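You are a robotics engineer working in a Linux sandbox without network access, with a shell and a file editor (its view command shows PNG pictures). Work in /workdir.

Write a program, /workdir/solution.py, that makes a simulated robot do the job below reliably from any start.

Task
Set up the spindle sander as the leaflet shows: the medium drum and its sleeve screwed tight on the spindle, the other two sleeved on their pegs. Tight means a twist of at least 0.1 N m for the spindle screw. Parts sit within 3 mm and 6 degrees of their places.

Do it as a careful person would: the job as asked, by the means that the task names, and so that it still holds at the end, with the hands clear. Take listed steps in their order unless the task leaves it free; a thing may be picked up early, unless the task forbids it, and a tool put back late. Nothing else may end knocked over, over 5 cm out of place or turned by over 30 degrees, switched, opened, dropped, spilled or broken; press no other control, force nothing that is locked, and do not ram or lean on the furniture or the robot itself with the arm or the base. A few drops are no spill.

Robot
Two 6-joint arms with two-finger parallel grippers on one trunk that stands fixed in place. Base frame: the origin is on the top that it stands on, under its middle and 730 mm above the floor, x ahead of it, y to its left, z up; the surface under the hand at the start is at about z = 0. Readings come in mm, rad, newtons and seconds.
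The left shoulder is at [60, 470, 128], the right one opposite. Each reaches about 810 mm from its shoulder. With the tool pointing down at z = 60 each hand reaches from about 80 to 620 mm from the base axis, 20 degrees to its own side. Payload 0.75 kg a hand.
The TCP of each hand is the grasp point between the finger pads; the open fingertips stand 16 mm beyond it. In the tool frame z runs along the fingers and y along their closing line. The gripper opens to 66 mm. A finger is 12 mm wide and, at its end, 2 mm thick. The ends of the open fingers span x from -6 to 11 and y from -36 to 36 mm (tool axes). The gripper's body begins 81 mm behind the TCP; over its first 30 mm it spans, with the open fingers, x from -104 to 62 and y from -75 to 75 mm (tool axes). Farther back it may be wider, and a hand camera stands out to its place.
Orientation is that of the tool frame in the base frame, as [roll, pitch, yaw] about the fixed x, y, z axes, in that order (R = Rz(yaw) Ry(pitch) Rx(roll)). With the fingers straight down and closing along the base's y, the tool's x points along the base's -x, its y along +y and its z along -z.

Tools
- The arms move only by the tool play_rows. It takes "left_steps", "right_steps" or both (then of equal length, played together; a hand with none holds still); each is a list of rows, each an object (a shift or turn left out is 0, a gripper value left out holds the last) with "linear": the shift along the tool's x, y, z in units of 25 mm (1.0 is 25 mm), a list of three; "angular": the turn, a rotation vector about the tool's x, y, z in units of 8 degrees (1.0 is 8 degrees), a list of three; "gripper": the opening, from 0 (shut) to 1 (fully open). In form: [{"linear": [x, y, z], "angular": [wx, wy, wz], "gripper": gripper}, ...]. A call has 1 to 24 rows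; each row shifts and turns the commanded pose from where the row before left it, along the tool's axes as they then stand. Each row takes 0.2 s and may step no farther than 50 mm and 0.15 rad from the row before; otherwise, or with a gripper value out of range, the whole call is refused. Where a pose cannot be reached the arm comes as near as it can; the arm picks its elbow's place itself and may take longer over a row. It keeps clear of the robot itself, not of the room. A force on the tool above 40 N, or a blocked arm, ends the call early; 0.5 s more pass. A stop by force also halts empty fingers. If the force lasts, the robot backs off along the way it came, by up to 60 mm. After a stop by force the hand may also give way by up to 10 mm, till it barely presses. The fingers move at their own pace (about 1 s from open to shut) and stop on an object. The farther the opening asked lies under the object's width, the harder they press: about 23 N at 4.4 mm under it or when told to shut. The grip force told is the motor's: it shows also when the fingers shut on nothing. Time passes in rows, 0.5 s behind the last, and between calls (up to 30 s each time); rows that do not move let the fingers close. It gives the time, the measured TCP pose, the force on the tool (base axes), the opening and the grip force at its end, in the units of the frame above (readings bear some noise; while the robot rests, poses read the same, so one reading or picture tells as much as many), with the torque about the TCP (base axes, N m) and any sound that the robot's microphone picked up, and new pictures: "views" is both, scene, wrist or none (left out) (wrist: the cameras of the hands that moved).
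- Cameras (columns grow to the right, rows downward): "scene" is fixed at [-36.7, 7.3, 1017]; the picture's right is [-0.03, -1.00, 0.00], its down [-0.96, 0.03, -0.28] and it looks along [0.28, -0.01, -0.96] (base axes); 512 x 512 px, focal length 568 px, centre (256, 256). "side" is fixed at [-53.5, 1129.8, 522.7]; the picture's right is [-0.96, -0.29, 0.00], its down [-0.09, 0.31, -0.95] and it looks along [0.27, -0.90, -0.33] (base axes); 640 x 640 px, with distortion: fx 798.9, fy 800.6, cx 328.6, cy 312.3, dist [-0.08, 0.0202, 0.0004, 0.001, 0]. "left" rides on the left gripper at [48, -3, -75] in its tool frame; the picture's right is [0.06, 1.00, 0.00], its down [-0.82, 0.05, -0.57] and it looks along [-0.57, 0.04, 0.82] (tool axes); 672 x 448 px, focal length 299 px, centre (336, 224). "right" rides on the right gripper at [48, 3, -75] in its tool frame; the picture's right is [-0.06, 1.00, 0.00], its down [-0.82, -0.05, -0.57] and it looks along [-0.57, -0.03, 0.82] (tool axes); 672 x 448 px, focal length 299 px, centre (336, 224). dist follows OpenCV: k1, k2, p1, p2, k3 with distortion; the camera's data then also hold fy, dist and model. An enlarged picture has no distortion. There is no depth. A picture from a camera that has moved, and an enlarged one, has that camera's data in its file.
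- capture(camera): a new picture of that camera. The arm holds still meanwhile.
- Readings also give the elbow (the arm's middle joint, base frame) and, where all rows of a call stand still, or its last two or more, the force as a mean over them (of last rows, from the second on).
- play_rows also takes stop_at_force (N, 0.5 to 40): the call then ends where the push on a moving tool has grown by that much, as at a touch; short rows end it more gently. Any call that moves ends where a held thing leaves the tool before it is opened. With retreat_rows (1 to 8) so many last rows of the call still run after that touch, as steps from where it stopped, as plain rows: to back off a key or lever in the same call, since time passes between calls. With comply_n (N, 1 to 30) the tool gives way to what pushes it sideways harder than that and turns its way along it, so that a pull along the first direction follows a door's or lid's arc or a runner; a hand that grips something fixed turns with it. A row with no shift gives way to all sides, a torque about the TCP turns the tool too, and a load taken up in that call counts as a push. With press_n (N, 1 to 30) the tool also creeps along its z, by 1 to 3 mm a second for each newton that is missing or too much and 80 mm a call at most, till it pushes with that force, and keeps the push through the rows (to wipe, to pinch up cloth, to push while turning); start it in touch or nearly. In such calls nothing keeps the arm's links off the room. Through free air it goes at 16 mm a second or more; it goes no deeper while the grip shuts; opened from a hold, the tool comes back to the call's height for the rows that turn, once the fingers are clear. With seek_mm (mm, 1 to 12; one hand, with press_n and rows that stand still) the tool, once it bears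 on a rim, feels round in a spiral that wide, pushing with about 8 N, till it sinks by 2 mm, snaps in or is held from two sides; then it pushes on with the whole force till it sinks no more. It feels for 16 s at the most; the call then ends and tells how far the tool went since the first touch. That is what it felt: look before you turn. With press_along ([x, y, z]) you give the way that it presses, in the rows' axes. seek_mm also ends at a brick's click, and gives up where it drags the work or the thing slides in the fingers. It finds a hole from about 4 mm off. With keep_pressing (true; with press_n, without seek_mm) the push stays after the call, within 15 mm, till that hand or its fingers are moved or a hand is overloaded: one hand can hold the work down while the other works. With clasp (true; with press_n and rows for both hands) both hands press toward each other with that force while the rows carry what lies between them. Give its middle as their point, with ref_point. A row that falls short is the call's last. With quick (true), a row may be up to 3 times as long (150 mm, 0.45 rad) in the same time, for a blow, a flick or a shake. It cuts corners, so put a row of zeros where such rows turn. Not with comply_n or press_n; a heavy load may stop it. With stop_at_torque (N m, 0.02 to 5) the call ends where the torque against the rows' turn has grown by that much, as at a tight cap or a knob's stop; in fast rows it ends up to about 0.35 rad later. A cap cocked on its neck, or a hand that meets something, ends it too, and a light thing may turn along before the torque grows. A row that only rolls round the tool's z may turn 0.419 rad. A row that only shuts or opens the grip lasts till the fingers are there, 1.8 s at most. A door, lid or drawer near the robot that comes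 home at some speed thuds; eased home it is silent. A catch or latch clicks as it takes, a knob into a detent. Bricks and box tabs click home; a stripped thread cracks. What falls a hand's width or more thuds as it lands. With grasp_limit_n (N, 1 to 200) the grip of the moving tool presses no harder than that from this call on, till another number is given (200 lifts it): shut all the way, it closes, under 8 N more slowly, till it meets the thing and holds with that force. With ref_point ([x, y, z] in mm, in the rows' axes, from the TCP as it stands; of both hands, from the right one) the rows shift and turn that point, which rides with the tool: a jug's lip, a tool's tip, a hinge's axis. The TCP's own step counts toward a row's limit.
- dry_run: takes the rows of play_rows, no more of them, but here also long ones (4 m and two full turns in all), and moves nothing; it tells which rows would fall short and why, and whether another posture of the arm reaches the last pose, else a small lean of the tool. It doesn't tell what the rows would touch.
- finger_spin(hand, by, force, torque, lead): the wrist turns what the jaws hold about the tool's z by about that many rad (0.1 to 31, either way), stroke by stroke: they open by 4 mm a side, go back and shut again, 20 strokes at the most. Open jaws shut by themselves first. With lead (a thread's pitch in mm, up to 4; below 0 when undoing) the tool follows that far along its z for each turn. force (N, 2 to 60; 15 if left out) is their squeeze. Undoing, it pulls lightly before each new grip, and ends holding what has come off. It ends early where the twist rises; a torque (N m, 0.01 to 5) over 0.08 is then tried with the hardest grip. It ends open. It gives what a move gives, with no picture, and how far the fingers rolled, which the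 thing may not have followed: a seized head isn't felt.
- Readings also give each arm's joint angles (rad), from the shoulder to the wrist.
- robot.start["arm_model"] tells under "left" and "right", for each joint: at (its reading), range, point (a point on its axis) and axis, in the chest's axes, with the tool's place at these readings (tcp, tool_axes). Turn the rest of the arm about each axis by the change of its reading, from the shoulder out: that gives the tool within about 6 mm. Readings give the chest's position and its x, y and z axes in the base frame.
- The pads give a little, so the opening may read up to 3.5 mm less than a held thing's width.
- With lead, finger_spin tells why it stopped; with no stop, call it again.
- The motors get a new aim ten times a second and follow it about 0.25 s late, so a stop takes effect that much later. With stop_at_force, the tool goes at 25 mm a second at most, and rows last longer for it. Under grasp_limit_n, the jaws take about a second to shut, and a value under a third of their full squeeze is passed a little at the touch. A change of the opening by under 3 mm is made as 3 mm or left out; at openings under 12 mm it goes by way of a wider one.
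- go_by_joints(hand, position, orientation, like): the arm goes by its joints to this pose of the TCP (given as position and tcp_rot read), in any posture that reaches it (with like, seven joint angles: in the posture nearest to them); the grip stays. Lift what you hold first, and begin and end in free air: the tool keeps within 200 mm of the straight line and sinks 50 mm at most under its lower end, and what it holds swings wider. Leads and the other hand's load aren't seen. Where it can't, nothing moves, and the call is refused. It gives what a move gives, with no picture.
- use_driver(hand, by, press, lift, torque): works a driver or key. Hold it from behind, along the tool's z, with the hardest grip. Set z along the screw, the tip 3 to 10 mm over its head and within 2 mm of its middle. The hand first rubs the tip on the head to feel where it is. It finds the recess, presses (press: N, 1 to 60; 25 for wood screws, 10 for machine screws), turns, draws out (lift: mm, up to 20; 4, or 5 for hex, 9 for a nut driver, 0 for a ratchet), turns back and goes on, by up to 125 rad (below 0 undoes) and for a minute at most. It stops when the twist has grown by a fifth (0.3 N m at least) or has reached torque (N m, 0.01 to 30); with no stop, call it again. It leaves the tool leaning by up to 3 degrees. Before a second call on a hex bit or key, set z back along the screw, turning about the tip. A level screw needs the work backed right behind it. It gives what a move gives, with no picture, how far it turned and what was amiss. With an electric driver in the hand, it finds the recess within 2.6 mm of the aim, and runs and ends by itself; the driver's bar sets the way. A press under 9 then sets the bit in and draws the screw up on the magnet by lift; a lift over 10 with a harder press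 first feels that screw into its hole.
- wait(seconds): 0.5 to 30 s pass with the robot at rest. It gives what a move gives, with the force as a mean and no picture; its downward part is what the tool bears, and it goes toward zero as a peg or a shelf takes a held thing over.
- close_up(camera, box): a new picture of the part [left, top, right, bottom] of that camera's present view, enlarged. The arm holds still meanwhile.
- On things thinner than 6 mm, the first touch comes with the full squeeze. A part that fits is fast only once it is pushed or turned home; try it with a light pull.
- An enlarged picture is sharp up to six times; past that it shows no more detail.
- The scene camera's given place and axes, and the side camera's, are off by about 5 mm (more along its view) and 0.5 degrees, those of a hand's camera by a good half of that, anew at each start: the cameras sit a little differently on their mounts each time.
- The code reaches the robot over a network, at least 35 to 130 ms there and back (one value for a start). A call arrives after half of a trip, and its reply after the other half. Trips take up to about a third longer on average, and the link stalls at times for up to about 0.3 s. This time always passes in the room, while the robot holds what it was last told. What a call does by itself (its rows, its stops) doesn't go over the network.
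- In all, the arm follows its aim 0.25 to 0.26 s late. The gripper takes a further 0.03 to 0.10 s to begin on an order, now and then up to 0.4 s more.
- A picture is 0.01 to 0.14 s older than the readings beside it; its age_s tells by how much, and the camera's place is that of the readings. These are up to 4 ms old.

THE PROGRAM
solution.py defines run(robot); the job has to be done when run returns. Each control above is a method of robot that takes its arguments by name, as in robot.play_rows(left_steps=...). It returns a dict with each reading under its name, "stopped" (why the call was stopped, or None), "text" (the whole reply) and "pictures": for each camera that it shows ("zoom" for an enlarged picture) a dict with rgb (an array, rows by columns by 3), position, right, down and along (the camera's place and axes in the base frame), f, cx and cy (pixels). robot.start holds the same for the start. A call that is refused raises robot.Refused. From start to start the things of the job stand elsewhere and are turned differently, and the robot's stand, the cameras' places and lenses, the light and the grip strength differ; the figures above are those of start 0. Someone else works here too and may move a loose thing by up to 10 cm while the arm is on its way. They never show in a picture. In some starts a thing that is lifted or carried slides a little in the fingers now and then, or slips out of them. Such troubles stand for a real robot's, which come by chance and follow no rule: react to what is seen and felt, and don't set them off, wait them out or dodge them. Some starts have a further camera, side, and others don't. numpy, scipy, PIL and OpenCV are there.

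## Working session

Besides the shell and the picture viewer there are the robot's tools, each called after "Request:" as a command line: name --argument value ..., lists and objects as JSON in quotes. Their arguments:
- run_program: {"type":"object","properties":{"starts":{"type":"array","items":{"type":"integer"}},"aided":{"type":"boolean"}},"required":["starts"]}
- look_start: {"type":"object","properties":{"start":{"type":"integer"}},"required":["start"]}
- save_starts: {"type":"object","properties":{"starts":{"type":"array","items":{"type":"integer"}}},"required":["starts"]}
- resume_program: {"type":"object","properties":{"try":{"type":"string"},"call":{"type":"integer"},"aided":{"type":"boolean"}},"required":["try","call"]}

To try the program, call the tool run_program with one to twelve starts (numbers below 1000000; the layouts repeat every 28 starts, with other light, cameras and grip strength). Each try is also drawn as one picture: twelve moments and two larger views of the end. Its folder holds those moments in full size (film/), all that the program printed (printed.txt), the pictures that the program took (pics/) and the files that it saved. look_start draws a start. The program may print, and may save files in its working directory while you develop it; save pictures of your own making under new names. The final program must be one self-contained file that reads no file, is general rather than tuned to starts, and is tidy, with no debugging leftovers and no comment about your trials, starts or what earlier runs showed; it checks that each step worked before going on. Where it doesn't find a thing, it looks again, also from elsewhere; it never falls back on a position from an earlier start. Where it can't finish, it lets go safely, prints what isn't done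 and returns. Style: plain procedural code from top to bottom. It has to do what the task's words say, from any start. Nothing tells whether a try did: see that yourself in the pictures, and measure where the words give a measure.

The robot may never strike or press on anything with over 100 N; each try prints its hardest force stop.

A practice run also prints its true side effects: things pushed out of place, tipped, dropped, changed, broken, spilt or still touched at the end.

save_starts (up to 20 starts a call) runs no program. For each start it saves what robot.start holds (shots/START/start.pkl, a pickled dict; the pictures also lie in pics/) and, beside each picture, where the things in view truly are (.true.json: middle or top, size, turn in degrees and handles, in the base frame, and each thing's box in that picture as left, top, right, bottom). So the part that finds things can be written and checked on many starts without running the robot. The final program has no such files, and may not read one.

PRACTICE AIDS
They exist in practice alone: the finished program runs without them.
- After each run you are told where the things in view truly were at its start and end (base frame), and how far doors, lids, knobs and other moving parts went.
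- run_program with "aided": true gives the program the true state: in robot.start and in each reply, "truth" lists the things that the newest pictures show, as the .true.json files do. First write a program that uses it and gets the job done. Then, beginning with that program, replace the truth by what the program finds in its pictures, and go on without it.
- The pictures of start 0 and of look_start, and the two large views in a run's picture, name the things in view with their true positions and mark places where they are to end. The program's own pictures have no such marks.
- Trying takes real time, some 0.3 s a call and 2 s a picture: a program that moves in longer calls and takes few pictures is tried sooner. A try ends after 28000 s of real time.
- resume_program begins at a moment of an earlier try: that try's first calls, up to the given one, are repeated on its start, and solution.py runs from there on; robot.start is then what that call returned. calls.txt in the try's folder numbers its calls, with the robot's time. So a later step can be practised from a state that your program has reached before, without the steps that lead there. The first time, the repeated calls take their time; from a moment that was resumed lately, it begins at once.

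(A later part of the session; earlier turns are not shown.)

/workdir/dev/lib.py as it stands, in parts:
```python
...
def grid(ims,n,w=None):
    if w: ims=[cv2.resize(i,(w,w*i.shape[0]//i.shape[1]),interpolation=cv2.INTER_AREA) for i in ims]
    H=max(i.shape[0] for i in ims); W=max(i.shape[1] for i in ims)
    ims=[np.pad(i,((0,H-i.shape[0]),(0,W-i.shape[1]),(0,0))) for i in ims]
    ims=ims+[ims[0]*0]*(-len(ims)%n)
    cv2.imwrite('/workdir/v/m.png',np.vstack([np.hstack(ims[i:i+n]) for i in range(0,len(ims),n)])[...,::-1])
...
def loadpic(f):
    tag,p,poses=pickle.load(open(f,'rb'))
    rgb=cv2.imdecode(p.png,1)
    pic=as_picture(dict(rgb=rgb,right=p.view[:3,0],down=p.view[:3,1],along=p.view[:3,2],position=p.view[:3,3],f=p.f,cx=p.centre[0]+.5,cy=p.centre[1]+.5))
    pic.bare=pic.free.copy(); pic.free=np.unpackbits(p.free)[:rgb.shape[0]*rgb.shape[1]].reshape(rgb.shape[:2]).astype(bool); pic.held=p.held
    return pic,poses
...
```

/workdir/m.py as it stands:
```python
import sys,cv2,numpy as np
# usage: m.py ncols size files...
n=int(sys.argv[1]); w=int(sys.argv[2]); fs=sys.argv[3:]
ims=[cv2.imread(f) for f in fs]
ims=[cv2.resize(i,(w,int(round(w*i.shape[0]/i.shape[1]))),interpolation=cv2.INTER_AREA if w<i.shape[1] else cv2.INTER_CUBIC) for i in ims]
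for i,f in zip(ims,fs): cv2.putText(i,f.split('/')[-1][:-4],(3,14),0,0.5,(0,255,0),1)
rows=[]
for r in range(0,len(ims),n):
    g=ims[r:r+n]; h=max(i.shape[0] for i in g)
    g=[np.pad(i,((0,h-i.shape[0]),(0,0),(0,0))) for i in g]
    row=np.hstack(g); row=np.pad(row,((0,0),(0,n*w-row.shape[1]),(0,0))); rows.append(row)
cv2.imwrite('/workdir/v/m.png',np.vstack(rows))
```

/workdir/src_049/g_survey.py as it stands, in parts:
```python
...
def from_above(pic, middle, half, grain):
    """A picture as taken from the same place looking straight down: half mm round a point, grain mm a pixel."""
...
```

Request:
run_program --starts '[192,193,194,195,196,197,198,199,200,201,202,203]'

```text
start 192: the program ran to its end; ended at 868 s after 526 calls; force stops 0; side effects: none; picture: runs/050_start192/film.png
truly, at the start (base frame, mm): spindle sander middle [325.0, -75.0, 82.0], turned -87.0 degrees; bottom washer middle [389.0, 121.0, 23.0], turned -87.0 degrees; medium rubber drum middle [288.0, 216.0, 47.0], turned 63.0 degrees; medium sanding sleeve middle [503.0, 241.0, 47.0], turned -110.0 degrees; small rubber drum middle [355.0, -328.0, 47.0], turned 132.0 degrees; small sanding sleeve middle [510.0, -47.0, 47.0], turned 23.0 degrees; large rubber drum middle [388.0, -418.0, 47.0], turned 123.0 degrees; large sanding sleeve middle [479.0, -216.0, 47.0], turned -107.0 degrees; throat ring middle [379.0, 206.0, 26.0], turned -87.0 degrees; clamp disc middle [283.0, -342.0, 17.0], turned 105.0 degrees; spindle screw middle [214.0, -15.0, 16.0], turned -136.0 degrees; spindle sander board middle [365.0, -70.0, 12.0], turned -87.0 degrees; electric cross screwdriver middle [483.0, -404.0, 171.0], turned -87.0 degrees; way bar (green end pushed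 in: it drives in; red: o middle [479.0, -404.0, 120.0], slid to 5.0 (shut -5.0, open 5.0); electric cross screwdriver shaft middle [484.0, -404.0, 67.0], turned to -0.0 degrees (shut 0.0, open 360.0); tool block middle [485.0, -404.0, 47.0], turned -87.0 degrees
truly, at the end (base frame, mm): spindle sander middle [325.0, -75.0, 82.0], turned -87.0 degrees; bottom washer middle [322.0, -27.0, 76.0], turned -35.0 degrees; medium rubber drum middle [322.0, -27.0, 114.0], turned 8.0 degrees; medium sanding sleeve middle [323.0, -27.0, 113.0], turned -139.0 degrees; small rubber drum middle [285.0, -166.0, 63.0], turned 141.0 degrees; small sanding sleeve middle [285.0, -166.0, 63.0], turned -2.0 degrees; large rubber drum middle [363.0, -162.0, 63.0], turned -32.0 degrees; large sanding sleeve middle [363.0, -163.0, 63.0], turned -82.0 degrees; throat ring middle [322.0, -28.0, 78.0], turned -42.0 degrees; clamp disc middle [322.0, -28.0, 153.0], turned 95.0 degrees; spindle screw middle [323.0, -28.0, 149.0], turned -145.0 degrees; electric cross screwdriver middle [479.0, -403.0, 171.0], turned -87.0 degrees; way bar (green end pushed in: it drives in; red: o middle [474.0, -403.0, 120.0], slid to 5.0 (shut -5.0, open 5.0); electric cross screwdriver shaft middle [480.0, -404.0, 67.0], turned to -2332.5 degrees (shut 0.0, open 360.0); tool block middle [480.0, -404.0, 47.0], turned -87.0 degrees
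truly, parts that move: way bar (green end pushed in: it drives in; red: o slides from -5 (shut) to 5 (open) mm: 5 at the start, 5 to 5 on the way, 5 at the end; electric cross screwdriver shaft turns from 0 (shut) to 360 (open) degrees: -0 at the start, -2332.9 to 0.7 on the way, -2332.5 at the end
The screw slipped out of the fingers.
The sander is set up.

start 193: the program ran to its end; ended at 1292 s after 745 calls; force stops 0; side effects: none; picture: runs/050_start193/film.png
truly, at the start (base frame, mm): spindle sander middle [221.0, -29.0, 82.0], turned 109.0 degrees; bottom washer middle [393.0, 198.0, 23.0], turned -91.0 degrees; medium rubber drum middle [378.0, 380.0, 47.0], turned -150.0 degrees; medium sanding sleeve middle [505.0, 363.0, 47.0], turned 26.0 degrees; small rubber drum middle [432.0, -78.0, 47.0], turned -48.0 degrees; small sanding sleeve middle [570.0, -266.0, 15.0], turned -92.0 degrees; large rubber drum middle [445.0, 59.0, 47.0], turned 90.0 degrees; large sanding sleeve middle [419.0, -174.0, 47.0], turned -177.0 degrees; throat ring middle [390.0, 283.0, 26.0], turned -91.0 degrees; clamp disc middle [331.0, -294.0, 17.0], turned -101.0 degrees; spindle screw middle [522.0, -60.0, 4.0], turned 24.0 degrees; spindle sander board middle [355.0, 9.0, 12.0], turned -91.0 degrees; electric cross screwdriver middle [448.0, -333.0, 171.0], turned -91.0 degrees; way bar (green end pushed in: it drives in; red: o middle [443.0, -333.0, 120.0], slid to 5.0 (shut -5.0, open 5.0); electric cross screwdriver shaft middle [448.0, -333.0, 67.0], turned to -0.0 degrees (shut 0.0, open 360.0); spindle sander leaflet middle [651.0, 6.0, 133.0], turned -94.0 degrees
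truly, at the end (base frame, mm): spindle sander middle [221.0, -28.0, 82.0], turned 109.0 degrees; bottom washer middle [237.0, -73.0, 76.0], turned 14.0 degrees; medium rubber drum middle [237.0, -73.0, 114.0], turned 59.0 degrees; medium sanding sleeve middle [237.0, -73.0, 113.0], turned 97.0 degrees; small rubber drum middle [235.0, 71.0, 63.0], turned -71.0 degrees; small sanding sleeve middle [235.0, 70.0, 63.0], turned 147.0 degrees; large rubber drum middle [163.0, 46.0, 63.0], turned 66.0 degrees; large sanding sleeve middle [162.0, 46.0, 63.0], turned 112.0 degrees; throat ring middle [237.0, -73.0, 78.0], turned 27.0 degrees; clamp disc middle [237.0, -73.0, 153.0], turned -62.0 degrees; electric cross screwdriver middle [445.0, -335.0, 171.0], turned -92.0 degrees; way bar (green end pushed in: it drives in; red: o middle [440.0, -334.0, 120.0], slid to 5.0 (shut -5.0, open 5.0); electric cross screwdriver shaft middle [445.0, -334.0, 67.0], turned to -2385.7 degrees (shut 0.0, open 360.0); tool block middle [445.0, -333.0, 47.0], turned -91.0 degrees
truly, parts that move: way bar (green end pushed in: it drives in; red: o slides from -5 (shut) to 5 (open) mm: 5 at the start, 5 to 5 on the way, 5 at the end; electric cross screwdriver shaft turns from 0 (shut) to 360 (open) degrees: -0 at the start, -2385.7 to 0.5 on the way, -2385.7 at the end
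The sander is set up.

start 194: the program ran to its end; ended at 1055 s after 600 calls; force stops 0; side effects: none; picture: runs/050_start194/film.png
truly, at the start (base frame, mm): spindle sander middle [212.0, -246.0, 82.0], turned 108.0 degrees; bottom washer middle [372.0, 177.0, 23.0], turned -88.0 degrees; medium rubber drum middle [450.0, 342.0, 47.0], turned -43.0 degrees; medium sanding sleeve middle [311.0, 128.0, 47.0], turned -92.0 degrees; small rubber drum middle [375.0, 31.0, 47.0], turned -171.0 degrees; small sanding sleeve middle [454.0, 3.0, 47.0], turned -171.0 degrees; large rubber drum middle [380.0, -163.0, 47.0], turned -120.0 degrees; large sanding sleeve middle [463.0, -230.0, 47.0], turned -88.0 degrees; throat ring middle [364.0, 262.0, 26.0], turned -88.0 degrees; clamp disc middle [433.0, -54.0, 17.0], turned -5.0 degrees; spindle screw middle [294.0, 230.0, 16.0], turned 144.0 degrees; electric cross screwdriver middle [457.0, -350.0, 171.0], turned -88.0 degrees; way bar (green end pushed in: it drives in; red: o middle [453.0, -350.0, 120.0], slid to 5.0 (shut -5.0, open 5.0); spindle sander board middle [345.0, -14.0, 12.0], turned -88.0 degrees; electric cross screwdriver shaft middle [458.0, -350.0, 67.0], turned to -0.0 degrees (shut 0.0, open 360.0); tool block middle [458.0, -350.0, 47.0], turned -88.0 degrees
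truly, at the end (base frame, mm): spindle sander middle [212.0, -246.0, 82.0], turned 108.0 degrees; bottom washer middle [227.0, -292.0, 76.0], turned -161.0 degrees; medium rubber drum middle [227.0, -292.0, 114.0], turned -117.0 degrees; medium sanding sleeve middle [227.0, -292.0, 113.0], turned -67.0 degrees; small rubber drum middle [228.0, -148.0, 63.0], turned 170.0 degrees; small sanding sleeve middle [228.0, -148.0, 63.0], turned -39.0 degrees; large rubber drum middle [155.0, -171.0, 63.0], turned 161.0 degrees; large sanding sleeve middle [155.0, -170.0, 63.0], turned -150.0 degrees; throat ring middle [227.0, -292.0, 78.0], turned -164.0 degrees; clamp disc middle [227.0, -292.0, 153.0], turned -36.0 degrees; spindle screw middle [227.0, -292.0, 149.0], turned 135.0 degrees; electric cross screwdriver middle [458.0, -349.0, 171.0], turned -88.0 degrees; way bar (green end pushed in: it drives in; red: o middle [452.0, -350.0, 121.0], slid to 5.0 (shut -5.0, open 5.0); electric cross screwdriver shaft middle [456.0, -350.0, 67.0], turned to -2505.7 degrees (shut 0.0, open 360.0); tool block middle [455.0, -351.0, 47.0], turned -88.0 degrees
truly, parts that move: way bar (green end pushed in: it drives in; red: o slides from -5 (shut) to 5 (open) mm: 5 at the start, 5 to 5 on the way, 5 at the end; electric cross screwdriver shaft turns from 0 (shut) to 360 (open) degrees: -0 at the start, -2505.7 to 0.2 on the way, -2505.7 at the end
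The sander is set up.

start 195: the program ran to its end; ended at 832 s after 502 calls; force stops 0; side effects: none; picture: runs/050_start195/film.png
truly, at the start (base frame, mm): spindle sander middle [228.0, -10.0, 80.0], turned 176.0 degrees; bottom washer middle [370.0, 180.0, 23.0], turned -85.0 degrees; medium rubber drum middle [441.0, 233.0, 47.0], turned 157.0 degrees; medium sanding sleeve middle [225.0, 180.0, 47.0], turned 152.0 degrees; small rubber drum middle [254.0, -278.0, 47.0], turned -172.0 degrees; small sanding sleeve middle [379.0, -127.0, 47.0], turned 100.0 degrees; large rubber drum middle [484.0, -228.0, 47.0], turned 119.0 degrees; large sanding sleeve middle [423.0, 3.0, 47.0], turned -97.0 degrees; throat ring middle [357.0, 264.0, 26.0], turned -85.0 degrees; clamp disc middle [299.0, -148.0, 17.0], turned 73.0 degrees; spindle screw middle [419.0, 291.0, 16.0], turned 77.0 degrees; spindle sander board middle [352.0, -12.0, 12.0], turned -85.0 degrees; electric cross screwdriver middle [482.0, -341.0, 171.0], turned -85.0 degrees; way bar (green end pushed in: it drives in; red: o middle [477.0, -342.0, 120.0], slid to 5.0 (shut -5.0, open 5.0); tool block middle [483.0, -342.0, 47.0], turned -85.0 degrees; spindle sander leaflet middle [673.0, -128.0, 133.0], turned -91.0 degrees
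truly, at the end (base frame, mm): spindle sander middle [228.0, -10.0, 80.0], turned 176.0 degrees; bottom washer middle [276.0, -13.0, 75.0], turned -14.0 degrees; medium rubber drum middle [275.0, -14.0, 113.0], turned 95.0 degrees; medium sanding sleeve middle [275.0, -14.0, 112.0], turned 130.0 degrees; small rubber drum middle [142.0, 41.0, 59.0], turned -147.0 degrees; small sanding sleeve middle [142.0, 41.0, 58.0], turned -159.0 degrees; large rubber drum middle [137.0, -36.0, 59.0], turned 46.0 degrees; large sanding sleeve middle [137.0, -36.0, 58.0], turned -31.0 degrees; throat ring middle [276.0, -14.0, 77.0], turned -4.0 degrees; clamp disc middle [274.0, -14.0, 152.0], turned -135.0 degrees; spindle screw middle [274.0, -14.0, 148.0], turned -111.0 degrees; electric cross screwdriver middle [481.0, -343.0, 171.0], turned -86.0 degrees; way bar (green end pushed in: it drives in; red: o middle [475.0, -343.0, 121.0], slid to 5.0 (shut -5.0, open 5.0); electric cross screwdriver shaft middle [479.0, -343.0, 67.0], turned to -2414.9 degrees (shut 0.0, open 360.0); tool block middle [479.0, -342.0, 47.0], turned -84.0 degrees
truly, parts that move: way bar (green end pushed in: it drives in; red: o slides from -5 (shut) to 5 (open) mm: 5 at the start, 5 to 5 on the way, 5 at the end; electric cross screwdriver shaft turns from 0 (shut) to 360 (open) degrees: -0 at the start, -2414.9 to 0.2 on the way, -2414.9 at the end
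The sander is set up.

start 196: the program ran to its end; ended at 761 s after 470 calls; force stops 0; side effects: none; picture: runs/050_start196/film.png
truly, at the start (base frame, mm): spindle sander middle [281.0, -39.0, 82.0], turned -89.0 degrees; bottom washer middle [354.0, 155.0, 23.0], turned -89.0 degrees; medium rubber drum middle [425.0, -26.0, 47.0], turned 12.0 degrees; medium sanding sleeve middle [310.0, 324.0, 47.0], turned -42.0 degrees; small rubber drum middle [164.0, -151.0, 47.0], turned 176.0 degrees; small sanding sleeve middle [293.0, -229.0, 47.0], turned 69.0 degrees; large rubber drum middle [180.0, -250.0, 47.0], turned 97.0 degrees; large sanding sleeve middle [416.0, -250.0, 47.0], turned -121.0 degrees; throat ring middle [348.0, 239.0, 26.0], turned -89.0 degrees; clamp disc middle [266.0, -321.0, 17.0], turned 31.0 degrees; spindle screw middle [266.0, 268.0, 16.0], turned 11.0 degrees; electric cross screwdriver middle [424.0, -374.0, 171.0], turned -89.0 degrees; way bar (green end pushed in: it drives in; red: o middle [419.0, -374.0, 120.0], slid to 5.0 (shut -5.0, open 5.0); spindle sander board middle [321.0, -36.0, 12.0], turned -89.0 degrees; electric cross screwdriver shaft middle [425.0, -375.0, 67.0], turned to -0.0 degrees (shut 0.0, open 360.0); tool block middle [425.0, -375.0, 47.0], turned -89.0 degrees
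truly, at the end (base frame, mm): spindle sander middle [281.0, -39.0, 82.0], turned -89.0 degrees; bottom washer middle [280.0, 9.0, 76.0], turned 9.0 degrees; medium rubber drum middle [281.0, 9.0, 114.0], turned 8.0 degrees; medium sanding sleeve middle [281.0, 9.0, 113.0], turned -61.0 degrees; small rubber drum middle [237.0, -128.0, 63.0], turned 140.0 degrees; small sanding sleeve middle [237.0, -128.0, 63.0], turned 32.0 degrees; large rubber drum middle [315.0, -127.0, 63.0], turned 111.0 degrees; large sanding sleeve middle [315.0, -128.0, 63.0], turned -107.0 degrees; throat ring middle [281.0, 9.0, 78.0], turned -72.0 degrees; clamp disc middle [281.0, 9.0, 153.0], turned -163.0 degrees; spindle screw middle [280.0, 9.0, 149.0], turned -139.0 degrees; electric cross screwdriver middle [425.0, -373.0, 171.0], turned -89.0 degrees; way bar (green end pushed in: it drives in; red: o middle [419.0, -374.0, 121.0], slid to 5.0 (shut -5.0, open 5.0); electric cross screwdriver shaft middle [423.0, -375.0, 67.0], turned to -2613.9 degrees (shut 0.0, open 360.0); tool block middle [422.0, -375.0, 47.0], turned -89.0 degrees
truly, parts that move: way bar (green end pushed in: it drives in; red: o slides from -5 (shut) to 5 (open) mm: 5 at the start, 5 to 5 on the way, 5 at the end; electric cross screwdriver shaft turns from 0 (shut) to 360 (open) degrees: -0 at the start, -2614 to 0.2 on the way, -2613.9 at the end
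The sander is set up.

start 197: the program ran to its end; ended at 823 s after 527 calls; force stops 0; side effects: none; picture: runs/050_start197/film.png
truly, at the start (base frame, mm): spindle sander middle [179.0, 50.0, 80.0], turned -80.0 degrees; bottom washer middle [358.0, 212.0, 23.0], turned -90.0 degrees; medium rubber drum middle [342.0, 46.0, 47.0], turned -95.0 degrees; medium sanding sleeve middle [234.0, 245.0, 47.0], turned -39.0 degrees; small rubber drum middle [164.0, -136.0, 47.0], turned -31.0 degrees; small sanding sleeve middle [283.0, -169.0, 47.0], turned -25.0 degrees; large rubber drum middle [234.0, -257.0, 47.0], turned 125.0 degrees; large sanding sleeve middle [357.0, -213.0, 47.0], turned 116.0 degrees; throat ring middle [354.0, 297.0, 26.0], turned -90.0 degrees; clamp disc middle [421.0, 18.0, 17.0], turned 1.0 degrees; spindle screw middle [410.0, 339.0, 16.0], turned -92.0 degrees; spindle sander board middle [322.0, 22.0, 12.0], turned -90.0 degrees; electric cross screwdriver middle [419.0, -318.0, 171.0], turned -90.0 degrees; way bar (green end pushed in: it drives in; red: o middle [414.0, -318.0, 120.0], slid to 5.0 (shut -5.0, open 5.0); spindle sander leaflet middle [613.0, -12.0, 133.0], turned -93.0 degrees; electric cross screwdriver shaft middle [420.0, -318.0, 67.0], turned to -0.0 degrees (shut 0.0, open 360.0)
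truly, at the end (base frame, mm): spindle sander middle [178.0, 50.0, 80.0], turned -80.0 degrees; bottom washer middle [170.0, 96.0, 74.0], turned -120.0 degrees; medium rubber drum middle [167.0, 97.0, 111.0], turned -74.0 degrees; medium sanding sleeve middle [168.0, 97.0, 111.0], turned 12.0 degrees; small rubber drum middle [151.0, -45.0, 59.0], turned 15.0 degrees; small sanding sleeve middle [150.0, -45.0, 59.0], turned -62.0 degrees; large rubber drum middle [226.0, -32.0, 64.0], turned 167.0 degrees; large sanding sleeve middle [226.0, -33.0, 64.0], turned 17.0 degrees; throat ring middle [170.0, 97.0, 76.0], turned -176.0 degrees; clamp disc middle [165.0, 97.0, 151.0], turned 10.0 degrees; spindle screw middle [165.0, 97.0, 147.0], turned -102.0 degrees; electric cross screwdriver middle [416.0, -317.0, 171.0], turned -90.0 degrees; way bar (green end pushed in: it drives in; red: o middle [411.0, -318.0, 121.0], slid to 5.0 (shut -5.0, open 5.0); electric cross screwdriver shaft middle [415.0, -319.0, 67.0], turned to -2951.3 degrees (shut 0.0, open 360.0); tool block middle [415.0, -319.0, 47.0], turned -90.0 degrees
truly, parts that move: way bar (green end pushed in: it drives in; red: o slides from -5 (shut) to 5 (open) mm: 5 at the start, 5 to 5 on the way, 5 at the end; electric cross screwdriver shaft turns from 0 (shut) to 360 (open) degrees: -0 at the start, -2951.3 to 0.5 on the way, -2951.3 at the end
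The large drum slipped out of the fingers.
The sander is set up.

start 198: the program ran to its end; ended at 897 s after 515 calls; force stops 0; side effects: none; picture: runs/050_start198/film.png
truly, at the start (base frame, mm): spindle sander middle [208.0, 17.0, 80.0], turned 96.0 degrees; bottom washer middle [368.0, 205.0, 23.0], turned -85.0 degrees; medium rubber drum middle [288.0, 362.0, 47.0], turned 85.0 degrees; medium sanding sleeve middle [533.0, 383.0, 21.0], turned -86.0 degrees; small rubber drum middle [478.0, 117.0, 47.0], turned -100.0 degrees; small sanding sleeve middle [274.0, -272.0, 47.0], turned -48.0 degrees; large rubber drum middle [466.0, -74.0, 47.0], turned 118.0 degrees; large sanding sleeve middle [451.0, 13.0, 47.0], turned -38.0 degrees; throat ring middle [356.0, 289.0, 26.0], turned -85.0 degrees; clamp disc middle [369.0, -177.0, 17.0], turned 121.0 degrees; spindle screw middle [212.0, 220.0, 16.0], turned 129.0 degrees; spindle sander board middle [348.0, 13.0, 12.0], turned -85.0 degrees; electric cross screwdriver middle [474.0, -318.0, 171.0], turned -85.0 degrees; way bar (green end pushed in: it drives in; red: o middle [470.0, -318.0, 120.0], slid to 5.0 (shut -5.0, open 5.0); tool block middle [475.0, -318.0, 47.0], turned -85.0 degrees; spindle sander leaflet middle [674.0, -15.0, 133.0], turned -91.0 degrees
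truly, at the end (base frame, mm): spindle sander middle [208.0, 17.0, 80.0], turned 96.0 degrees; bottom washer middle [213.0, -30.0, 74.0], turned 11.0 degrees; medium rubber drum middle [211.0, -30.0, 112.0], turned -121.0 degrees; medium sanding sleeve middle [211.0, -30.0, 111.0], turned 22.0 degrees; small rubber drum middle [244.0, 110.0, 63.0], turned -74.0 degrees; small sanding sleeve middle [245.0, 110.0, 63.0], turned 112.0 degrees; large rubber drum middle [168.0, 103.0, 60.0], turned 135.0 degrees; large sanding sleeve middle [168.0, 103.0, 59.0], turned -66.0 degrees; throat ring middle [212.0, -31.0, 76.0], turned -15.0 degrees; clamp disc middle [209.0, -31.0, 151.0], turned 154.0 degrees; spindle screw middle [209.0, -31.0, 147.0], turned -123.0 degrees; electric cross screwdriver middle [469.0, -322.0, 171.0], turned -84.0 degrees; way bar (green end pushed in: it drives in; red: o middle [465.0, -321.0, 120.0], slid to 5.0 (shut -5.0, open 5.0); electric cross screwdriver shaft middle [471.0, -319.0, 67.0], turned to -2506.1 degrees (shut 0.0, open 360.0); tool block middle [471.0, -319.0, 47.0], turned -85.0 degrees
truly, parts that move: way bar (green end pushed in: it drives in; red: o slides from -5 (shut) to 5 (open) mm: 5 at the start, 5 to 5 on the way, 5 at the end; electric cross screwdriver shaft turns from 0 (shut) to 360 (open) degrees: -0 at the start, -2506.2 to 0.1 on the way, -2506.1 at the end
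The sander is set up.

start 199: the program ran to its end; ended at 841 s after 506 calls; force stops 0; side effects: none; picture: runs/050_start199/film.png
truly, at the start (base frame, mm): spindle sander middle [227.0, 38.0, 82.0], turned -105.0 degrees; bottom washer middle [393.0, 162.0, 23.0], turned -92.0 degrees; medium rubber drum middle [484.0, 331.0, 47.0], turned -163.0 degrees; medium sanding sleeve middle [463.0, -9.0, 47.0], turned -157.0 degrees; small rubber drum middle [370.0, -353.0, 47.0], turned -63.0 degrees; small sanding sleeve middle [337.0, -158.0, 47.0], turned 133.0 degrees; large rubber drum middle [442.0, -134.0, 47.0], turned 59.0 degrees; large sanding sleeve middle [470.0, -237.0, 47.0], turned -157.0 degrees; throat ring middle [391.0, 247.0, 26.0], turned -92.0 degrees; clamp disc middle [231.0, -207.0, 17.0], turned -158.0 degrees; spindle screw middle [472.0, -77.0, 16.0], turned 20.0 degrees; spindle sander board middle [351.0, -26.0, 12.0], turned -92.0 degrees; electric cross screwdriver middle [436.0, -369.0, 171.0], turned -92.0 degrees; way bar (green end pushed in: it drives in; red: o middle [431.0, -369.0, 120.0], slid to 5.0 (shut -5.0, open 5.0); electric cross screwdriver shaft middle [437.0, -370.0, 67.0], turned to -0.0 degrees (shut 0.0, open 360.0); tool block middle [437.0, -370.0, 47.0], turned -92.0 degrees
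truly, at the end (base frame, mm): spindle sander middle [228.0, 38.0, 82.0], turned -105.0 degrees; bottom washer middle [240.0, 84.0, 76.0], turned -22.0 degrees; medium rubber drum middle [239.0, 84.0, 114.0], turned 164.0 degrees; medium sanding sleeve middle [240.0, 84.0, 113.0], turned -166.0 degrees; small rubber drum middle [161.0, -36.0, 63.0], turned 102.0 degrees; small sanding sleeve middle [161.0, -36.0, 63.0], turned 83.0 degrees; large rubber drum middle [235.0, -56.0, 63.0], turned 63.0 degrees; large sanding sleeve middle [235.0, -56.0, 63.0], turned -148.0 degrees; throat ring middle [240.0, 84.0, 78.0], turned -107.0 degrees; clamp disc middle [240.0, 84.0, 153.0], turned 52.0 degrees; spindle screw middle [240.0, 84.0, 149.0], turned 106.0 degrees; electric cross screwdriver middle [434.0, -370.0, 171.0], turned -93.0 degrees; way bar (green end pushed in: it drives in; red: o middle [429.0, -370.0, 121.0], slid to 5.0 (shut -5.0, open 5.0); electric cross screwdriver shaft middle [433.0, -370.0, 67.0], turned to -2542.7 degrees (shut 0.0, open 360.0); tool block middle [433.0, -370.0, 47.0], turned -92.0 degrees
truly, parts that move: way bar (green end pushed in: it drives in; red: o slides from -5 (shut) to 5 (open) mm: 5 at the start, 5 to 5 on the way, 5 at the end; electric cross screwdriver shaft turns from 0 (shut) to 360 (open) degrees: -0 at the start, -2542.7 to 0.3 on the way, -2542.7 at the end
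The sander is set up.

start 200: the program ran to its end; ended at 814 s after 487 calls; force stops 0; side effects: none; picture: runs/050_start200/film.png
truly, at the start (base frame, mm): spindle sander middle [248.0, -7.0, 80.0], turned 10.0 degrees; bottom washer middle [398.0, 193.0, 23.0], turned -90.0 degrees; medium rubber drum middle [265.0, 207.0, 47.0], turned -83.0 degrees; medium sanding sleeve middle [506.0, 361.0, 47.0], turned 67.0 degrees; small rubber drum middle [457.0, 113.0, 47.0], turned -137.0 degrees; small sanding sleeve middle [281.0, -271.0, 47.0], turned -147.0 degrees; large rubber drum middle [485.0, 10.0, 47.0], turned 7.0 degrees; large sanding sleeve middle [413.0, -218.0, 47.0], turned -144.0 degrees; throat ring middle [394.0, 278.0, 26.0], turned -90.0 degrees; clamp disc middle [224.0, -224.0, 17.0], turned -21.0 degrees; spindle screw middle [506.0, 218.0, 16.0], turned 3.0 degrees; spindle sander board middle [362.0, 3.0, 12.0], turned -90.0 degrees; electric cross screwdriver middle [459.0, -337.0, 171.0], turned -90.0 degrees; way bar (green end pushed in: it drives in; red: o middle [455.0, -337.0, 120.0], slid to 5.0 (shut -5.0, open 5.0); electric cross screwdriver shaft middle [460.0, -337.0, 67.0], turned to -0.0 degrees (shut 0.0, open 360.0); tool block middle [460.0, -337.0, 47.0], turned -90.0 degrees
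truly, at the end (base frame, mm): spindle sander middle [248.0, -7.0, 80.0], turned 10.0 degrees; bottom washer middle [202.0, -15.0, 73.0], turned -142.0 degrees; medium rubber drum middle [201.0, -15.0, 111.0], turned -103.0 degrees; medium sanding sleeve middle [201.0, -15.0, 110.0], turned 13.0 degrees; small rubber drum middle [345.0, -35.0, 63.0], turned 179.0 degrees; small sanding sleeve middle [345.0, -35.0, 63.0], turned 114.0 degrees; large rubber drum middle [332.0, 40.0, 63.0], turned -108.0 degrees; large sanding sleeve middle [332.0, 40.0, 62.0], turned -3.0 degrees; throat ring middle [201.0, -15.0, 75.0], turned -144.0 degrees; clamp disc middle [200.0, -15.0, 150.0], turned 102.0 degrees; spindle screw middle [200.0, -15.0, 146.0], turned -132.0 degrees; electric cross screwdriver middle [459.0, -338.0, 171.0], turned -90.0 degrees; way bar (green end pushed in: it drives in; red: o middle [454.0, -338.0, 121.0], slid to 5.0 (shut -5.0, open 5.0); electric cross screwdriver shaft middle [458.0, -337.0, 67.0], turned to -2339.4 degrees (shut 0.0, open 360.0); tool block middle [458.0, -337.0, 47.0], turned -90.0 degrees
truly, parts that move: way bar (green end pushed in: it drives in; red: o slides from -5 (shut) to 5 (open) mm: 5 at the start, 5 to 5 on the way, 5 at the end; electric cross screwdriver shaft turns from 0 (shut) to 360 (open) degrees: -0 at the start, -2339.4 to -0 on the way, -2339.4 at the end
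The sander is set up.

start 201: the program ran to its end; ended at 634 s after 357 calls; force stops 0; side effects: none; picture: runs/050_start201/film.png
truly, at the start (base frame, mm): spindle sander middle [296.0, -50.0, 82.0], turned -90.0 degrees; bottom washer middle [370.0, 143.0, 23.0], turned -90.0 degrees; medium rubber drum middle [448.0, 207.0, 47.0], turned 113.0 degrees; medium sanding sleeve middle [433.0, 43.0, 47.0], turned 38.0 degrees; small rubber drum middle [131.0, -75.0, 13.0], turned -89.0 degrees; small sanding sleeve middle [206.0, -228.0, 47.0], turned -10.0 degrees; large rubber drum middle [470.0, -140.0, 47.0], turned -156.0 degrees; large sanding sleeve middle [331.0, -300.0, 47.0], turned 9.0 degrees; throat ring middle [364.0, 228.0, 26.0], turned -90.0 degrees; clamp disc middle [469.0, -257.0, 17.0], turned 78.0 degrees; spindle screw middle [234.0, 138.0, 16.0], turned -113.0 degrees; spindle sander board middle [336.0, -47.0, 12.0], turned -90.0 degrees; electric cross screwdriver middle [437.0, -386.0, 171.0], turned -90.0 degrees; spindle sander leaflet middle [625.0, -168.0, 133.0], turned -87.0 degrees; way bar (green end pushed in: it drives in; red: o middle [433.0, -386.0, 120.0], slid to 5.0 (shut -5.0, open 5.0); electric cross screwdriver shaft middle [438.0, -386.0, 67.0], turned to -0.0 degrees (shut 0.0, open 360.0)
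truly, at the end (base frame, mm): spindle sander middle [296.0, -50.0, 82.0], turned -90.0 degrees; bottom washer middle [296.0, -3.0, 77.0], turned 176.0 degrees; medium rubber drum middle [296.0, -3.0, 114.0], turned 82.0 degrees; medium sanding sleeve middle [296.0, -3.0, 114.0], turned -2.0 degrees; small rubber drum middle [131.0, -75.0, 13.0], turned -89.0 degrees; small sanding sleeve middle [206.0, -228.0, 47.0], turned -10.0 degrees; large rubber drum middle [313.0, -408.0, 47.0], turned -159.0 degrees; large sanding sleeve middle [331.0, -300.0, 47.0], turned 9.0 degrees; throat ring middle [296.0, -2.0, 78.0], turned 113.0 degrees; clamp disc middle [296.0, -2.0, 154.0], turned 46.0 degrees; spindle screw middle [296.0, -2.0, 156.0], turned 47.0 degrees; tool block middle [434.0, -386.0, 47.0], turned -90.0 degrees; electric cross screwdriver shaft middle [314.0, -222.0, 49.0], turned to -75.9 degrees (shut 0.0, open 360.0); way bar (green end pushed in: it drives in; red: o middle [344.0, -178.0, 49.0], slid to 5.0 (shut -5.0, open 5.0)
truly, parts that move: way bar (green end pushed in: it drives in; red: o slides from -5 (shut) to 5 (open) mm: 5 at the start, 5 to 5 on the way, 5 at the end; electric cross screwdriver shaft turns from 0 (shut) to 360 (open) degrees: -0 at the start, -75.9 to -0 on the way, -75.9 at the end
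The driver slipped out of the fingers.
Not done: the screwdriver is not back in its block.
Not done: tighten, large drum, small drum, large sleeve, small sleeve

start 202: the program ran to its end; ended at 591 s after 335 calls; force stops 0; side effects: none; picture: runs/050_start202/film.png
truly, at the start (base frame, mm): spindle sander middle [184.0, 66.0, 82.0], turned 70.0 degrees; bottom washer middle [360.0, 187.0, 23.0], turned -90.0 degrees; medium rubber drum middle [431.0, 151.0, 47.0], turned 28.0 degrees; medium sanding sleeve middle [440.0, 45.0, 47.0], turned -3.0 degrees; small rubber drum middle [228.0, -177.0, 47.0], turned -3.0 degrees; small sanding sleeve middle [299.0, -267.0, 47.0], turned 28.0 degrees; large rubber drum middle [427.0, -86.0, 47.0], turned -121.0 degrees; large sanding sleeve middle [338.0, -339.0, 47.0], turned 167.0 degrees; throat ring middle [354.0, 272.0, 26.0], turned -90.0 degrees; clamp disc middle [179.0, -244.0, 17.0], turned -26.0 degrees; spindle screw middle [455.0, 364.0, 16.0], turned 61.0 degrees; spindle sander board middle [327.0, -2.0, 12.0], turned -90.0 degrees; electric cross screwdriver middle [430.0, -342.0, 171.0], turned -90.0 degrees; way bar (green end pushed in: it drives in; red: o middle [425.0, -342.0, 121.0], slid to 5.0 (shut -5.0, open 5.0); spindle sander leaflet middle [617.0, 48.0, 133.0], turned -92.0 degrees; electric cross screwdriver shaft middle [430.0, -342.0, 67.0], turned to -0.0 degrees (shut 0.0, open 360.0)
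truly, at the end (base frame, mm): spindle sander middle [184.0, 67.0, 82.0], turned 70.0 degrees; bottom washer middle [169.0, 22.0, 75.0], turned -97.0 degrees; medium rubber drum middle [165.0, 21.0, 112.0], turned 32.0 degrees; medium sanding sleeve middle [164.0, 21.0, 111.0], turned 16.0 degrees; small rubber drum middle [228.0, -177.0, 47.0], turned -3.0 degrees; small sanding sleeve middle [299.0, -267.0, 47.0], turned 28.0 degrees; large rubber drum middle [427.0, -86.0, 47.0], turned -121.0 degrees; large sanding sleeve middle [338.0, -339.0, 47.0], turned 167.0 degrees; throat ring middle [168.0, 22.0, 76.0], turned -95.0 degrees; clamp disc middle [161.0, 22.0, 151.0], turned -34.0 degrees; spindle screw middle [443.0, 358.0, 24.0], turned 26.0 degrees; electric cross screwdriver middle [430.0, -343.0, 171.0], turned -90.0 degrees; way bar (green end pushed in: it drives in; red: o middle [425.0, -343.0, 121.0], slid to 5.0 (shut -5.0, open 5.0); electric cross screwdriver shaft middle [430.0, -342.0, 67.0], turned to 0.5 degrees (shut 0.0, open 360.0); tool block middle [429.0, -342.0, 47.0], turned -90.0 degrees
truly, parts that move: way bar (green end pushed in: it drives in; red: o slides from -5 (shut) to 5 (open) mm: 5 at the start, 5 to 5 on the way, 5 at the end; electric cross screwdriver shaft turns from 0 (shut) to 360 (open) degrees: -0 at the start, -0 to 0.5 on the way, 0.5 at the end
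The screw slipped out of the fingers.
Not done: screw, tighten, large drum, small drum, large sleeve, small sleeve

start 203: the program ran to its end; ended at 908 s after 508 calls; force stops 0; side effects: none; picture: runs/050_start203/film.png
truly, at the start (base frame, mm): spindle sander middle [291.0, 53.0, 82.0], turned -90.0 degrees; bottom washer middle [366.0, 245.0, 23.0], turned -90.0 degrees; medium rubber drum middle [479.0, 388.0, 47.0], turned -174.0 degrees; medium sanding sleeve middle [453.0, 98.0, 47.0], turned 73.0 degrees; small rubber drum middle [180.0, 86.0, 47.0], turned 88.0 degrees; small sanding sleeve middle [354.0, -286.0, 47.0], turned -91.0 degrees; large rubber drum middle [447.0, -21.0, 47.0], turned -172.0 degrees; large sanding sleeve middle [279.0, -182.0, 47.0], turned -34.0 degrees; throat ring middle [361.0, 330.0, 26.0], turned -90.0 degrees; clamp disc middle [459.0, -92.0, 17.0], turned 140.0 degrees; spindle screw middle [429.0, 150.0, 16.0], turned 49.0 degrees; electric cross screwdriver middle [430.0, -284.0, 171.0], turned -90.0 degrees; way bar (green end pushed in: it drives in; red: o middle [426.0, -284.0, 120.0], slid to 5.0 (shut -5.0, open 5.0); electric cross screwdriver shaft middle [431.0, -285.0, 67.0], turned to -0.0 degrees (shut 0.0, open 360.0); tool block middle [431.0, -285.0, 47.0], turned -90.0 degrees; spindle sander board middle [331.0, 55.0, 12.0], turned -90.0 degrees
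truly, at the end (base frame, mm): spindle sander middle [291.0, 53.0, 82.0], turned -90.0 degrees; bottom washer middle [291.0, 100.0, 76.0], turned -60.0 degrees; medium rubber drum middle [291.0, 100.0, 114.0], turned -160.0 degrees; medium sanding sleeve middle [291.0, 101.0, 113.0], turned 75.0 degrees; small rubber drum middle [247.0, -37.0, 63.0], turned -82.0 degrees; small sanding sleeve middle [247.0, -37.0, 63.0], turned -39.0 degrees; large rubber drum middle [323.0, -36.0, 63.0], turned -119.0 degrees; large sanding sleeve middle [323.0, -37.0, 63.0], turned -34.0 degrees; throat ring middle [291.0, 100.0, 78.0], turned -114.0 degrees; clamp disc middle [291.0, 100.0, 153.0], turned 172.0 degrees; spindle screw middle [291.0, 100.0, 149.0], turned -105.0 degrees; electric cross screwdriver middle [427.0, -284.0, 171.0], turned -90.0 degrees; way bar (green end pushed in: it drives in; red: o middle [422.0, -285.0, 121.0], slid to 5.0 (shut -5.0, open 5.0); electric cross screwdriver shaft middle [426.0, -286.0, 67.0], turned to -2378.9 degrees (shut 0.0, open 360.0); tool block middle [426.0, -286.0, 47.0], turned -89.0 degrees
truly, parts that move: way bar (green end pushed in: it drives in; red: o slides from -5 (shut) to 5 (open) mm: 5 at the start, 5 to 5 on the way, 5 at the end; electric cross screwdriver shaft turns from 0 (shut) to 360 (open) degrees: -0 at the start, -2378.9 to -0 on the way, -2378.9 at the end
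The sander is set up.
```

```bash
cd /workdir; ./lgs 050_start202 "screw 0" "" 220 | head -90
```

```text
===== screw 0 398.2
plan screw 5.8 left -58 398.2 
  part screw 69 0.84 [451.01 364.25  17.63] [-0.28  0.11  0.99] [-0.99  0.    0.16] [0.81 0.84]
  shifts {'screw': 2}
  part screw 70 0.79 [450.15 365.41  16.87] [-0.38  0.13  0.23] [-0.99  0.    0.16] [0.79 0.79]
  part screw 71 0.76 [449.66 365.87  17.78] [-0.49  0.46  0.91] [-0.99 -0.01  0.16] [0.76 0.73]
  pick miss [0.56 0.9  1.39]
  at grasp [-1.35  0.22  0.71] [ 0.2 -0.6  3.3] 428.1
  width -1.4 31.1
  held screw 72 0.64 [ 1.19 -1.6  -0.48] [-4.62 -1.16  0.05] y 0.12
STOP 436.6 left stopped in row 5 (left hand): the held thing left the tool; the commanded pose is now the measured one
===== screw 1 441.0
sander [1.   0.55 0.43]
  scores screw [ 50. 436. 357.  24. 100.] [  34.  441.  358.   20. -100.] [ 31. 435. 358.  17.  15.]
survey 445.2 small sleeve [ 295. -271.   47.  100.] large drum [423. -88.  47. 100.] small drum [ 224. -180.   47.  100.] large sleeve [ 335. -342.   47.  100.] screw [436. 357.  24. 100.]
plan screw 4.2 left -46 445.2 
  part screw 73 0.77 [435.31 357.36  23.25] [0.67 0.9  3.25] [-0.12 -0.06 -0.99] [0.56 0.77]
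  shifts {'screw': 25}
no plan screw
===== screw 2 461.3
sander [1.   0.55 0.45]
  scores screw [ 51. 436. 357.  24. 100.] [  34.  441.  358.   20. -100.] [ 31. 435. 358.  17.  15.]
survey 476.2 small sleeve [ 295. -271.   47.  100.] large drum [423. -88.  47. 100.] small drum [ 224. -180.   47.  100.] large sleeve [ 335. -342.   47.  100.] screw [436. 357.  24. 100.]
plan screw 4.2 left -46 476.2 
  part screw 74 0.77 [432.87 354.72   0.57] [ -1.75  -1.78 -19.43] [-0.08 -0.15 -0.99] [0.49 0.77]
  shifts {'screw': 48}
no plan screw
===== screw 3 492.8
sander [1.   0.55 0.43]
  scores screw [ 50. 436. 357.  24. 100.] [  34.  441.  358.   20. -100.] [ 30. 435. 358.  17.  15.]
survey 505.7 small sleeve [ 295. -271.   47.  100.] large drum [423. -88.  47. 100.] small drum [ 224. -180.   47.  100.] large sleeve [ 335. -342.   47.  100.] screw [436. 357.  24. 100.]
plan screw 4.2 left -46 505.7 
  part screw 75 0.6 [435.37 358.15  24.9 ] [-0.07  0.9   4.9 ] [ 0. -0. -1.] [0.6]
  over 76 [0.57 0.47 0.18]
  shifts {'screw': 28}
no plan screw
===== screw 4 521.4
sander [1.   0.55 0.44]
  scores screw [ 50. 436. 357.  24. 100.] [  34.  441.  358.   20. -100.] [ 31. 435. 358.  17.  15.]
survey 535.7 small sleeve [ 295. -271.   47.  100.] large drum [423. -88.  47. 100.] small drum [ 224. -180.   47.  100.] large sleeve [ 335. -342.   47.  100.] screw [436. 357.  24. 100.]
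plan screw 4.2 left -46 535.7 
  part screw 77 0.78 [435.81 359.59  30.4 ] [ 0.39  3.13 10.4 ] [-0.09 -0.21 -0.97] [0.5  0.78]
  shifts {'screw': 30}
plan screw 11.9 left -120 552.5 [  0.     0.99   0.15 439.59 205.05  14.87]
  part screw 78 0.72 [437.61 364.07  21.93] [ 0.71  1.19 -2.07] [-0.01  0.    1.  ] [0.72]
  shifts {'screw': 32}
plan screw 4.3 left -46 568.2 
  part screw 79 0.52 [435.2  357.53  20.34] [-0.26  1.66  0.34] [-0. -0. -1.] [0.52]
  over 80 [0.51 0.46 0.18]
  shifts {'screw': 27}
no plan screw
```

```bash
cd /workdir && ./lgs 050_start201 "driver" "" 220 | head -90; ls runs/050_start201 | grep -v "^d0" | tr '\n' ' '
```

```text
===== driver 0 0.9 [   0.      0.      1.    441.72 -383.03   18.  ] -76 527.1
  driver 84 True 0.87 [-6.    2.23 -8.04] [-0.03 -0.48  1.1 ]
  driver 85 True 0.87 [-1.08  0.25  1.14] [ 0.01 -0.35  0.42]
  at driver [-1.33 -0.46 -0.77] [ 1.1 -0.7  1.2]
  driver 86 True 0.87 [-0.04 -0.33  1.42] [0.05 0.21 0.25]
  driver 87 True 0.83 [ 0.05 -0.03  0.04] [0.03 0.02 0.14]
STOP 560.6 right stopped in row 14 (right hand): the held thing left the tool; the commanded pose is now the measured one
sander [0.84 0.55 0.5 ]
driver [1.   0.69 0.63 0.56 0.51 0.54 0.64 0.4  0.38 0.44 0.26 0.21 0.28] [0.   0.24 0.17 0.15 0.11 0.12 0.18 0.03 0.03 0.03 0.01 0.01 0.01]
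survey 568.8 large drum [ 473. -136.   47.  100.] small drum [131. -73.  13.   1.] small sleeve [ 208. -226.   47.  100.] large sleeve [ 334. -298.   47.  100.]
===== driver 0 inf [   0.48    0.85   -0.21  296.74 -251.84   70.87] -132 568.8
plan large drum 7.7 right 0 568.8 [   0.      0.      1.    321.99 -404.57   12.  ]
  part large drum 88 1.0 [ 472.09 -133.03   44.94] [-0.43 -0.39 -0.64] [0.01 0.   1.  ] [1.]
  shifts {'large drum': 4}
  part large drum 89 0.98 [ 472.86 -132.98   44.58] [ 0.34  3.41 -2.74] [0.01 0.   1.  ] [0.98]
  part large drum 90 0.96 [ 472.13 -132.23   44.08] [-0.73  0.75 -0.51] [0.01 0.   1.  ] [0.96]
  pick miss [1.01 1.32 0.  ]
  at grasp [0.64 2.14 0.2 ] [-1.5 -1.   0.6] 605.9
  width -1.8 13.5
  held large drum 91 0.96 [-0.86 -0.3   0.92] [-0.33 -0.19 -0.  ] y 0.03
put down large drum [ 321.99 -404.57   12.  ] [0. 0. 1.] 0.5992371163763508
===== driver 1 inf [   0.48    0.85   -0.21  296.74 -251.84   70.87] -132 631.4
===== driver 0 inf [   0.48    0.85   -0.21  296.74 -251.84   70.87] -132 631.4
bench12.pkl bench451.pkl bench568.pkl calls.txt clamp_disc.pkl film film.png log.txt medium_drum.pkl medium_sleeve.pkl pics printed.txt ready.pkl screw.pkl solution.py throat_ring.pkl washer.pkl 
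```

```bash
cd /workdir && python3 m.py 3 560 runs/050_start202/d073_part.jpg runs/050_start202/d074_part.jpg runs/050_start202/d075_part.jpg runs/050_start202/d076_over.jpg runs/050_start202/d078_part.jpg runs/050_start202/d080_over.jpg; cat dev/lib.py; ls runs/050_start201/film
```

```text
import glob,pickle,sys,json; sys.path.insert(0,"/workdir")
for f in sorted(glob.glob('/workdir/src/*.py'))+['/workdir/dev/dbg.py']: exec(compile(open(f).read(),f,'exec'))
def grid(ims,n,w=None):
    if w: ims=[cv2.resize(i,(w,w*i.shape[0]//i.shape[1]),interpolation=cv2.INTER_AREA) for i in ims]
    H=max(i.shape[0] for i in ims); W=max(i.shape[1] for i in ims)
    ims=[np.pad(i,((0,H-i.shape[0]),(0,W-i.shape[1]),(0,0))) for i in ims]
    ims=ims+[ims[0]*0]*(-len(ims)%n)
    cv2.imwrite('/workdir/v/m.png',np.vstack([np.hstack(ims[i:i+n]) for i in range(0,len(ims),n)])[...,::-1])
TN={'washer':'bottom washer','medium drum':'medium rubber drum','medium sleeve':'medium sanding sleeve','throat ring':'throat ring','clamp disc':'clamp disc','screw':'spindle screw','large drum':'large rubber drum','small drum':'small rubber drum','large sleeve':'large sanding sleeve','small sleeve':'small sanding sleeve'}
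def loadpic(f):
    tag,p,poses=pickle.load(open(f,'rb'))
    rgb=cv2.imdecode(p.png,1)
    pic=as_picture(dict(rgb=rgb,right=p.view[:3,0],down=p.view[:3,1],along=p.view[:3,2],position=p.view[:3,3],f=p.f,cx=p.centre[0]+.5,cy=p.centre[1]+.5))
    pic.bare=pic.free.copy(); pic.free=np.unpackbits(p.free)[:rgb.shape[0]*rgb.shape[1]].reshape(rgb.shape[:2]).astype(bool); pic.held=p.held
    return pic,poses
def sub(f,a,b,c=1):
    s=open(f).read(); assert a in s,(f,a); open(f,'w').write(s.replace(a,b,c))
00_0s.png
01_43s.png
02_73s.png
03_105s.png
04_139s.png
05_180s.png
06_222s.png
07_278s.png
08_347s.png
09_429s.png
10_533s.png
11_634s.png
```

View /workdir/v/m.png

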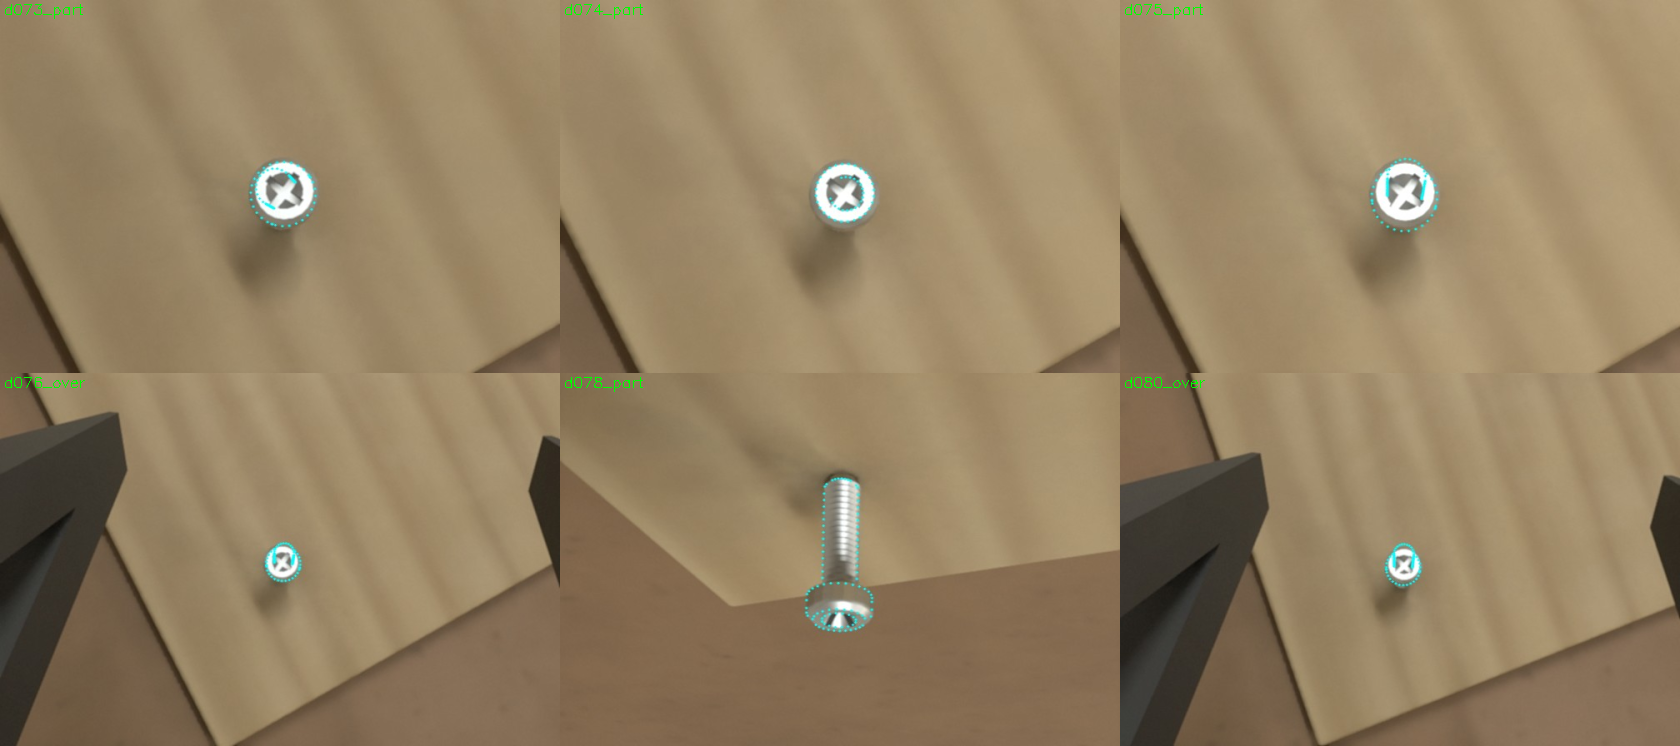

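```bash
cd /workdir && cat > /tmp/v1.py <<'EOF'
exec(open('/workdir/dev/lib.py').read())
pic,_=loadpic('/workdir/runs/050_start201/bench568.pkl')
top=from_above(pic,np.array([360,-170,40.]),200,0.6)
a=np.clip(top.image,0,255).astype(np.uint8)
b=cv2.imread('/workdir/runs/050_start201/film/11_634s.png')[...,::-1]
b=cv2.resize(b,(b.shape[1]*a.shape[0]//b.shape[0],a.shape[0]))
grid([a,b],2)
EOF
python3 /tmp/v1.py
```

```text
(no output)
```

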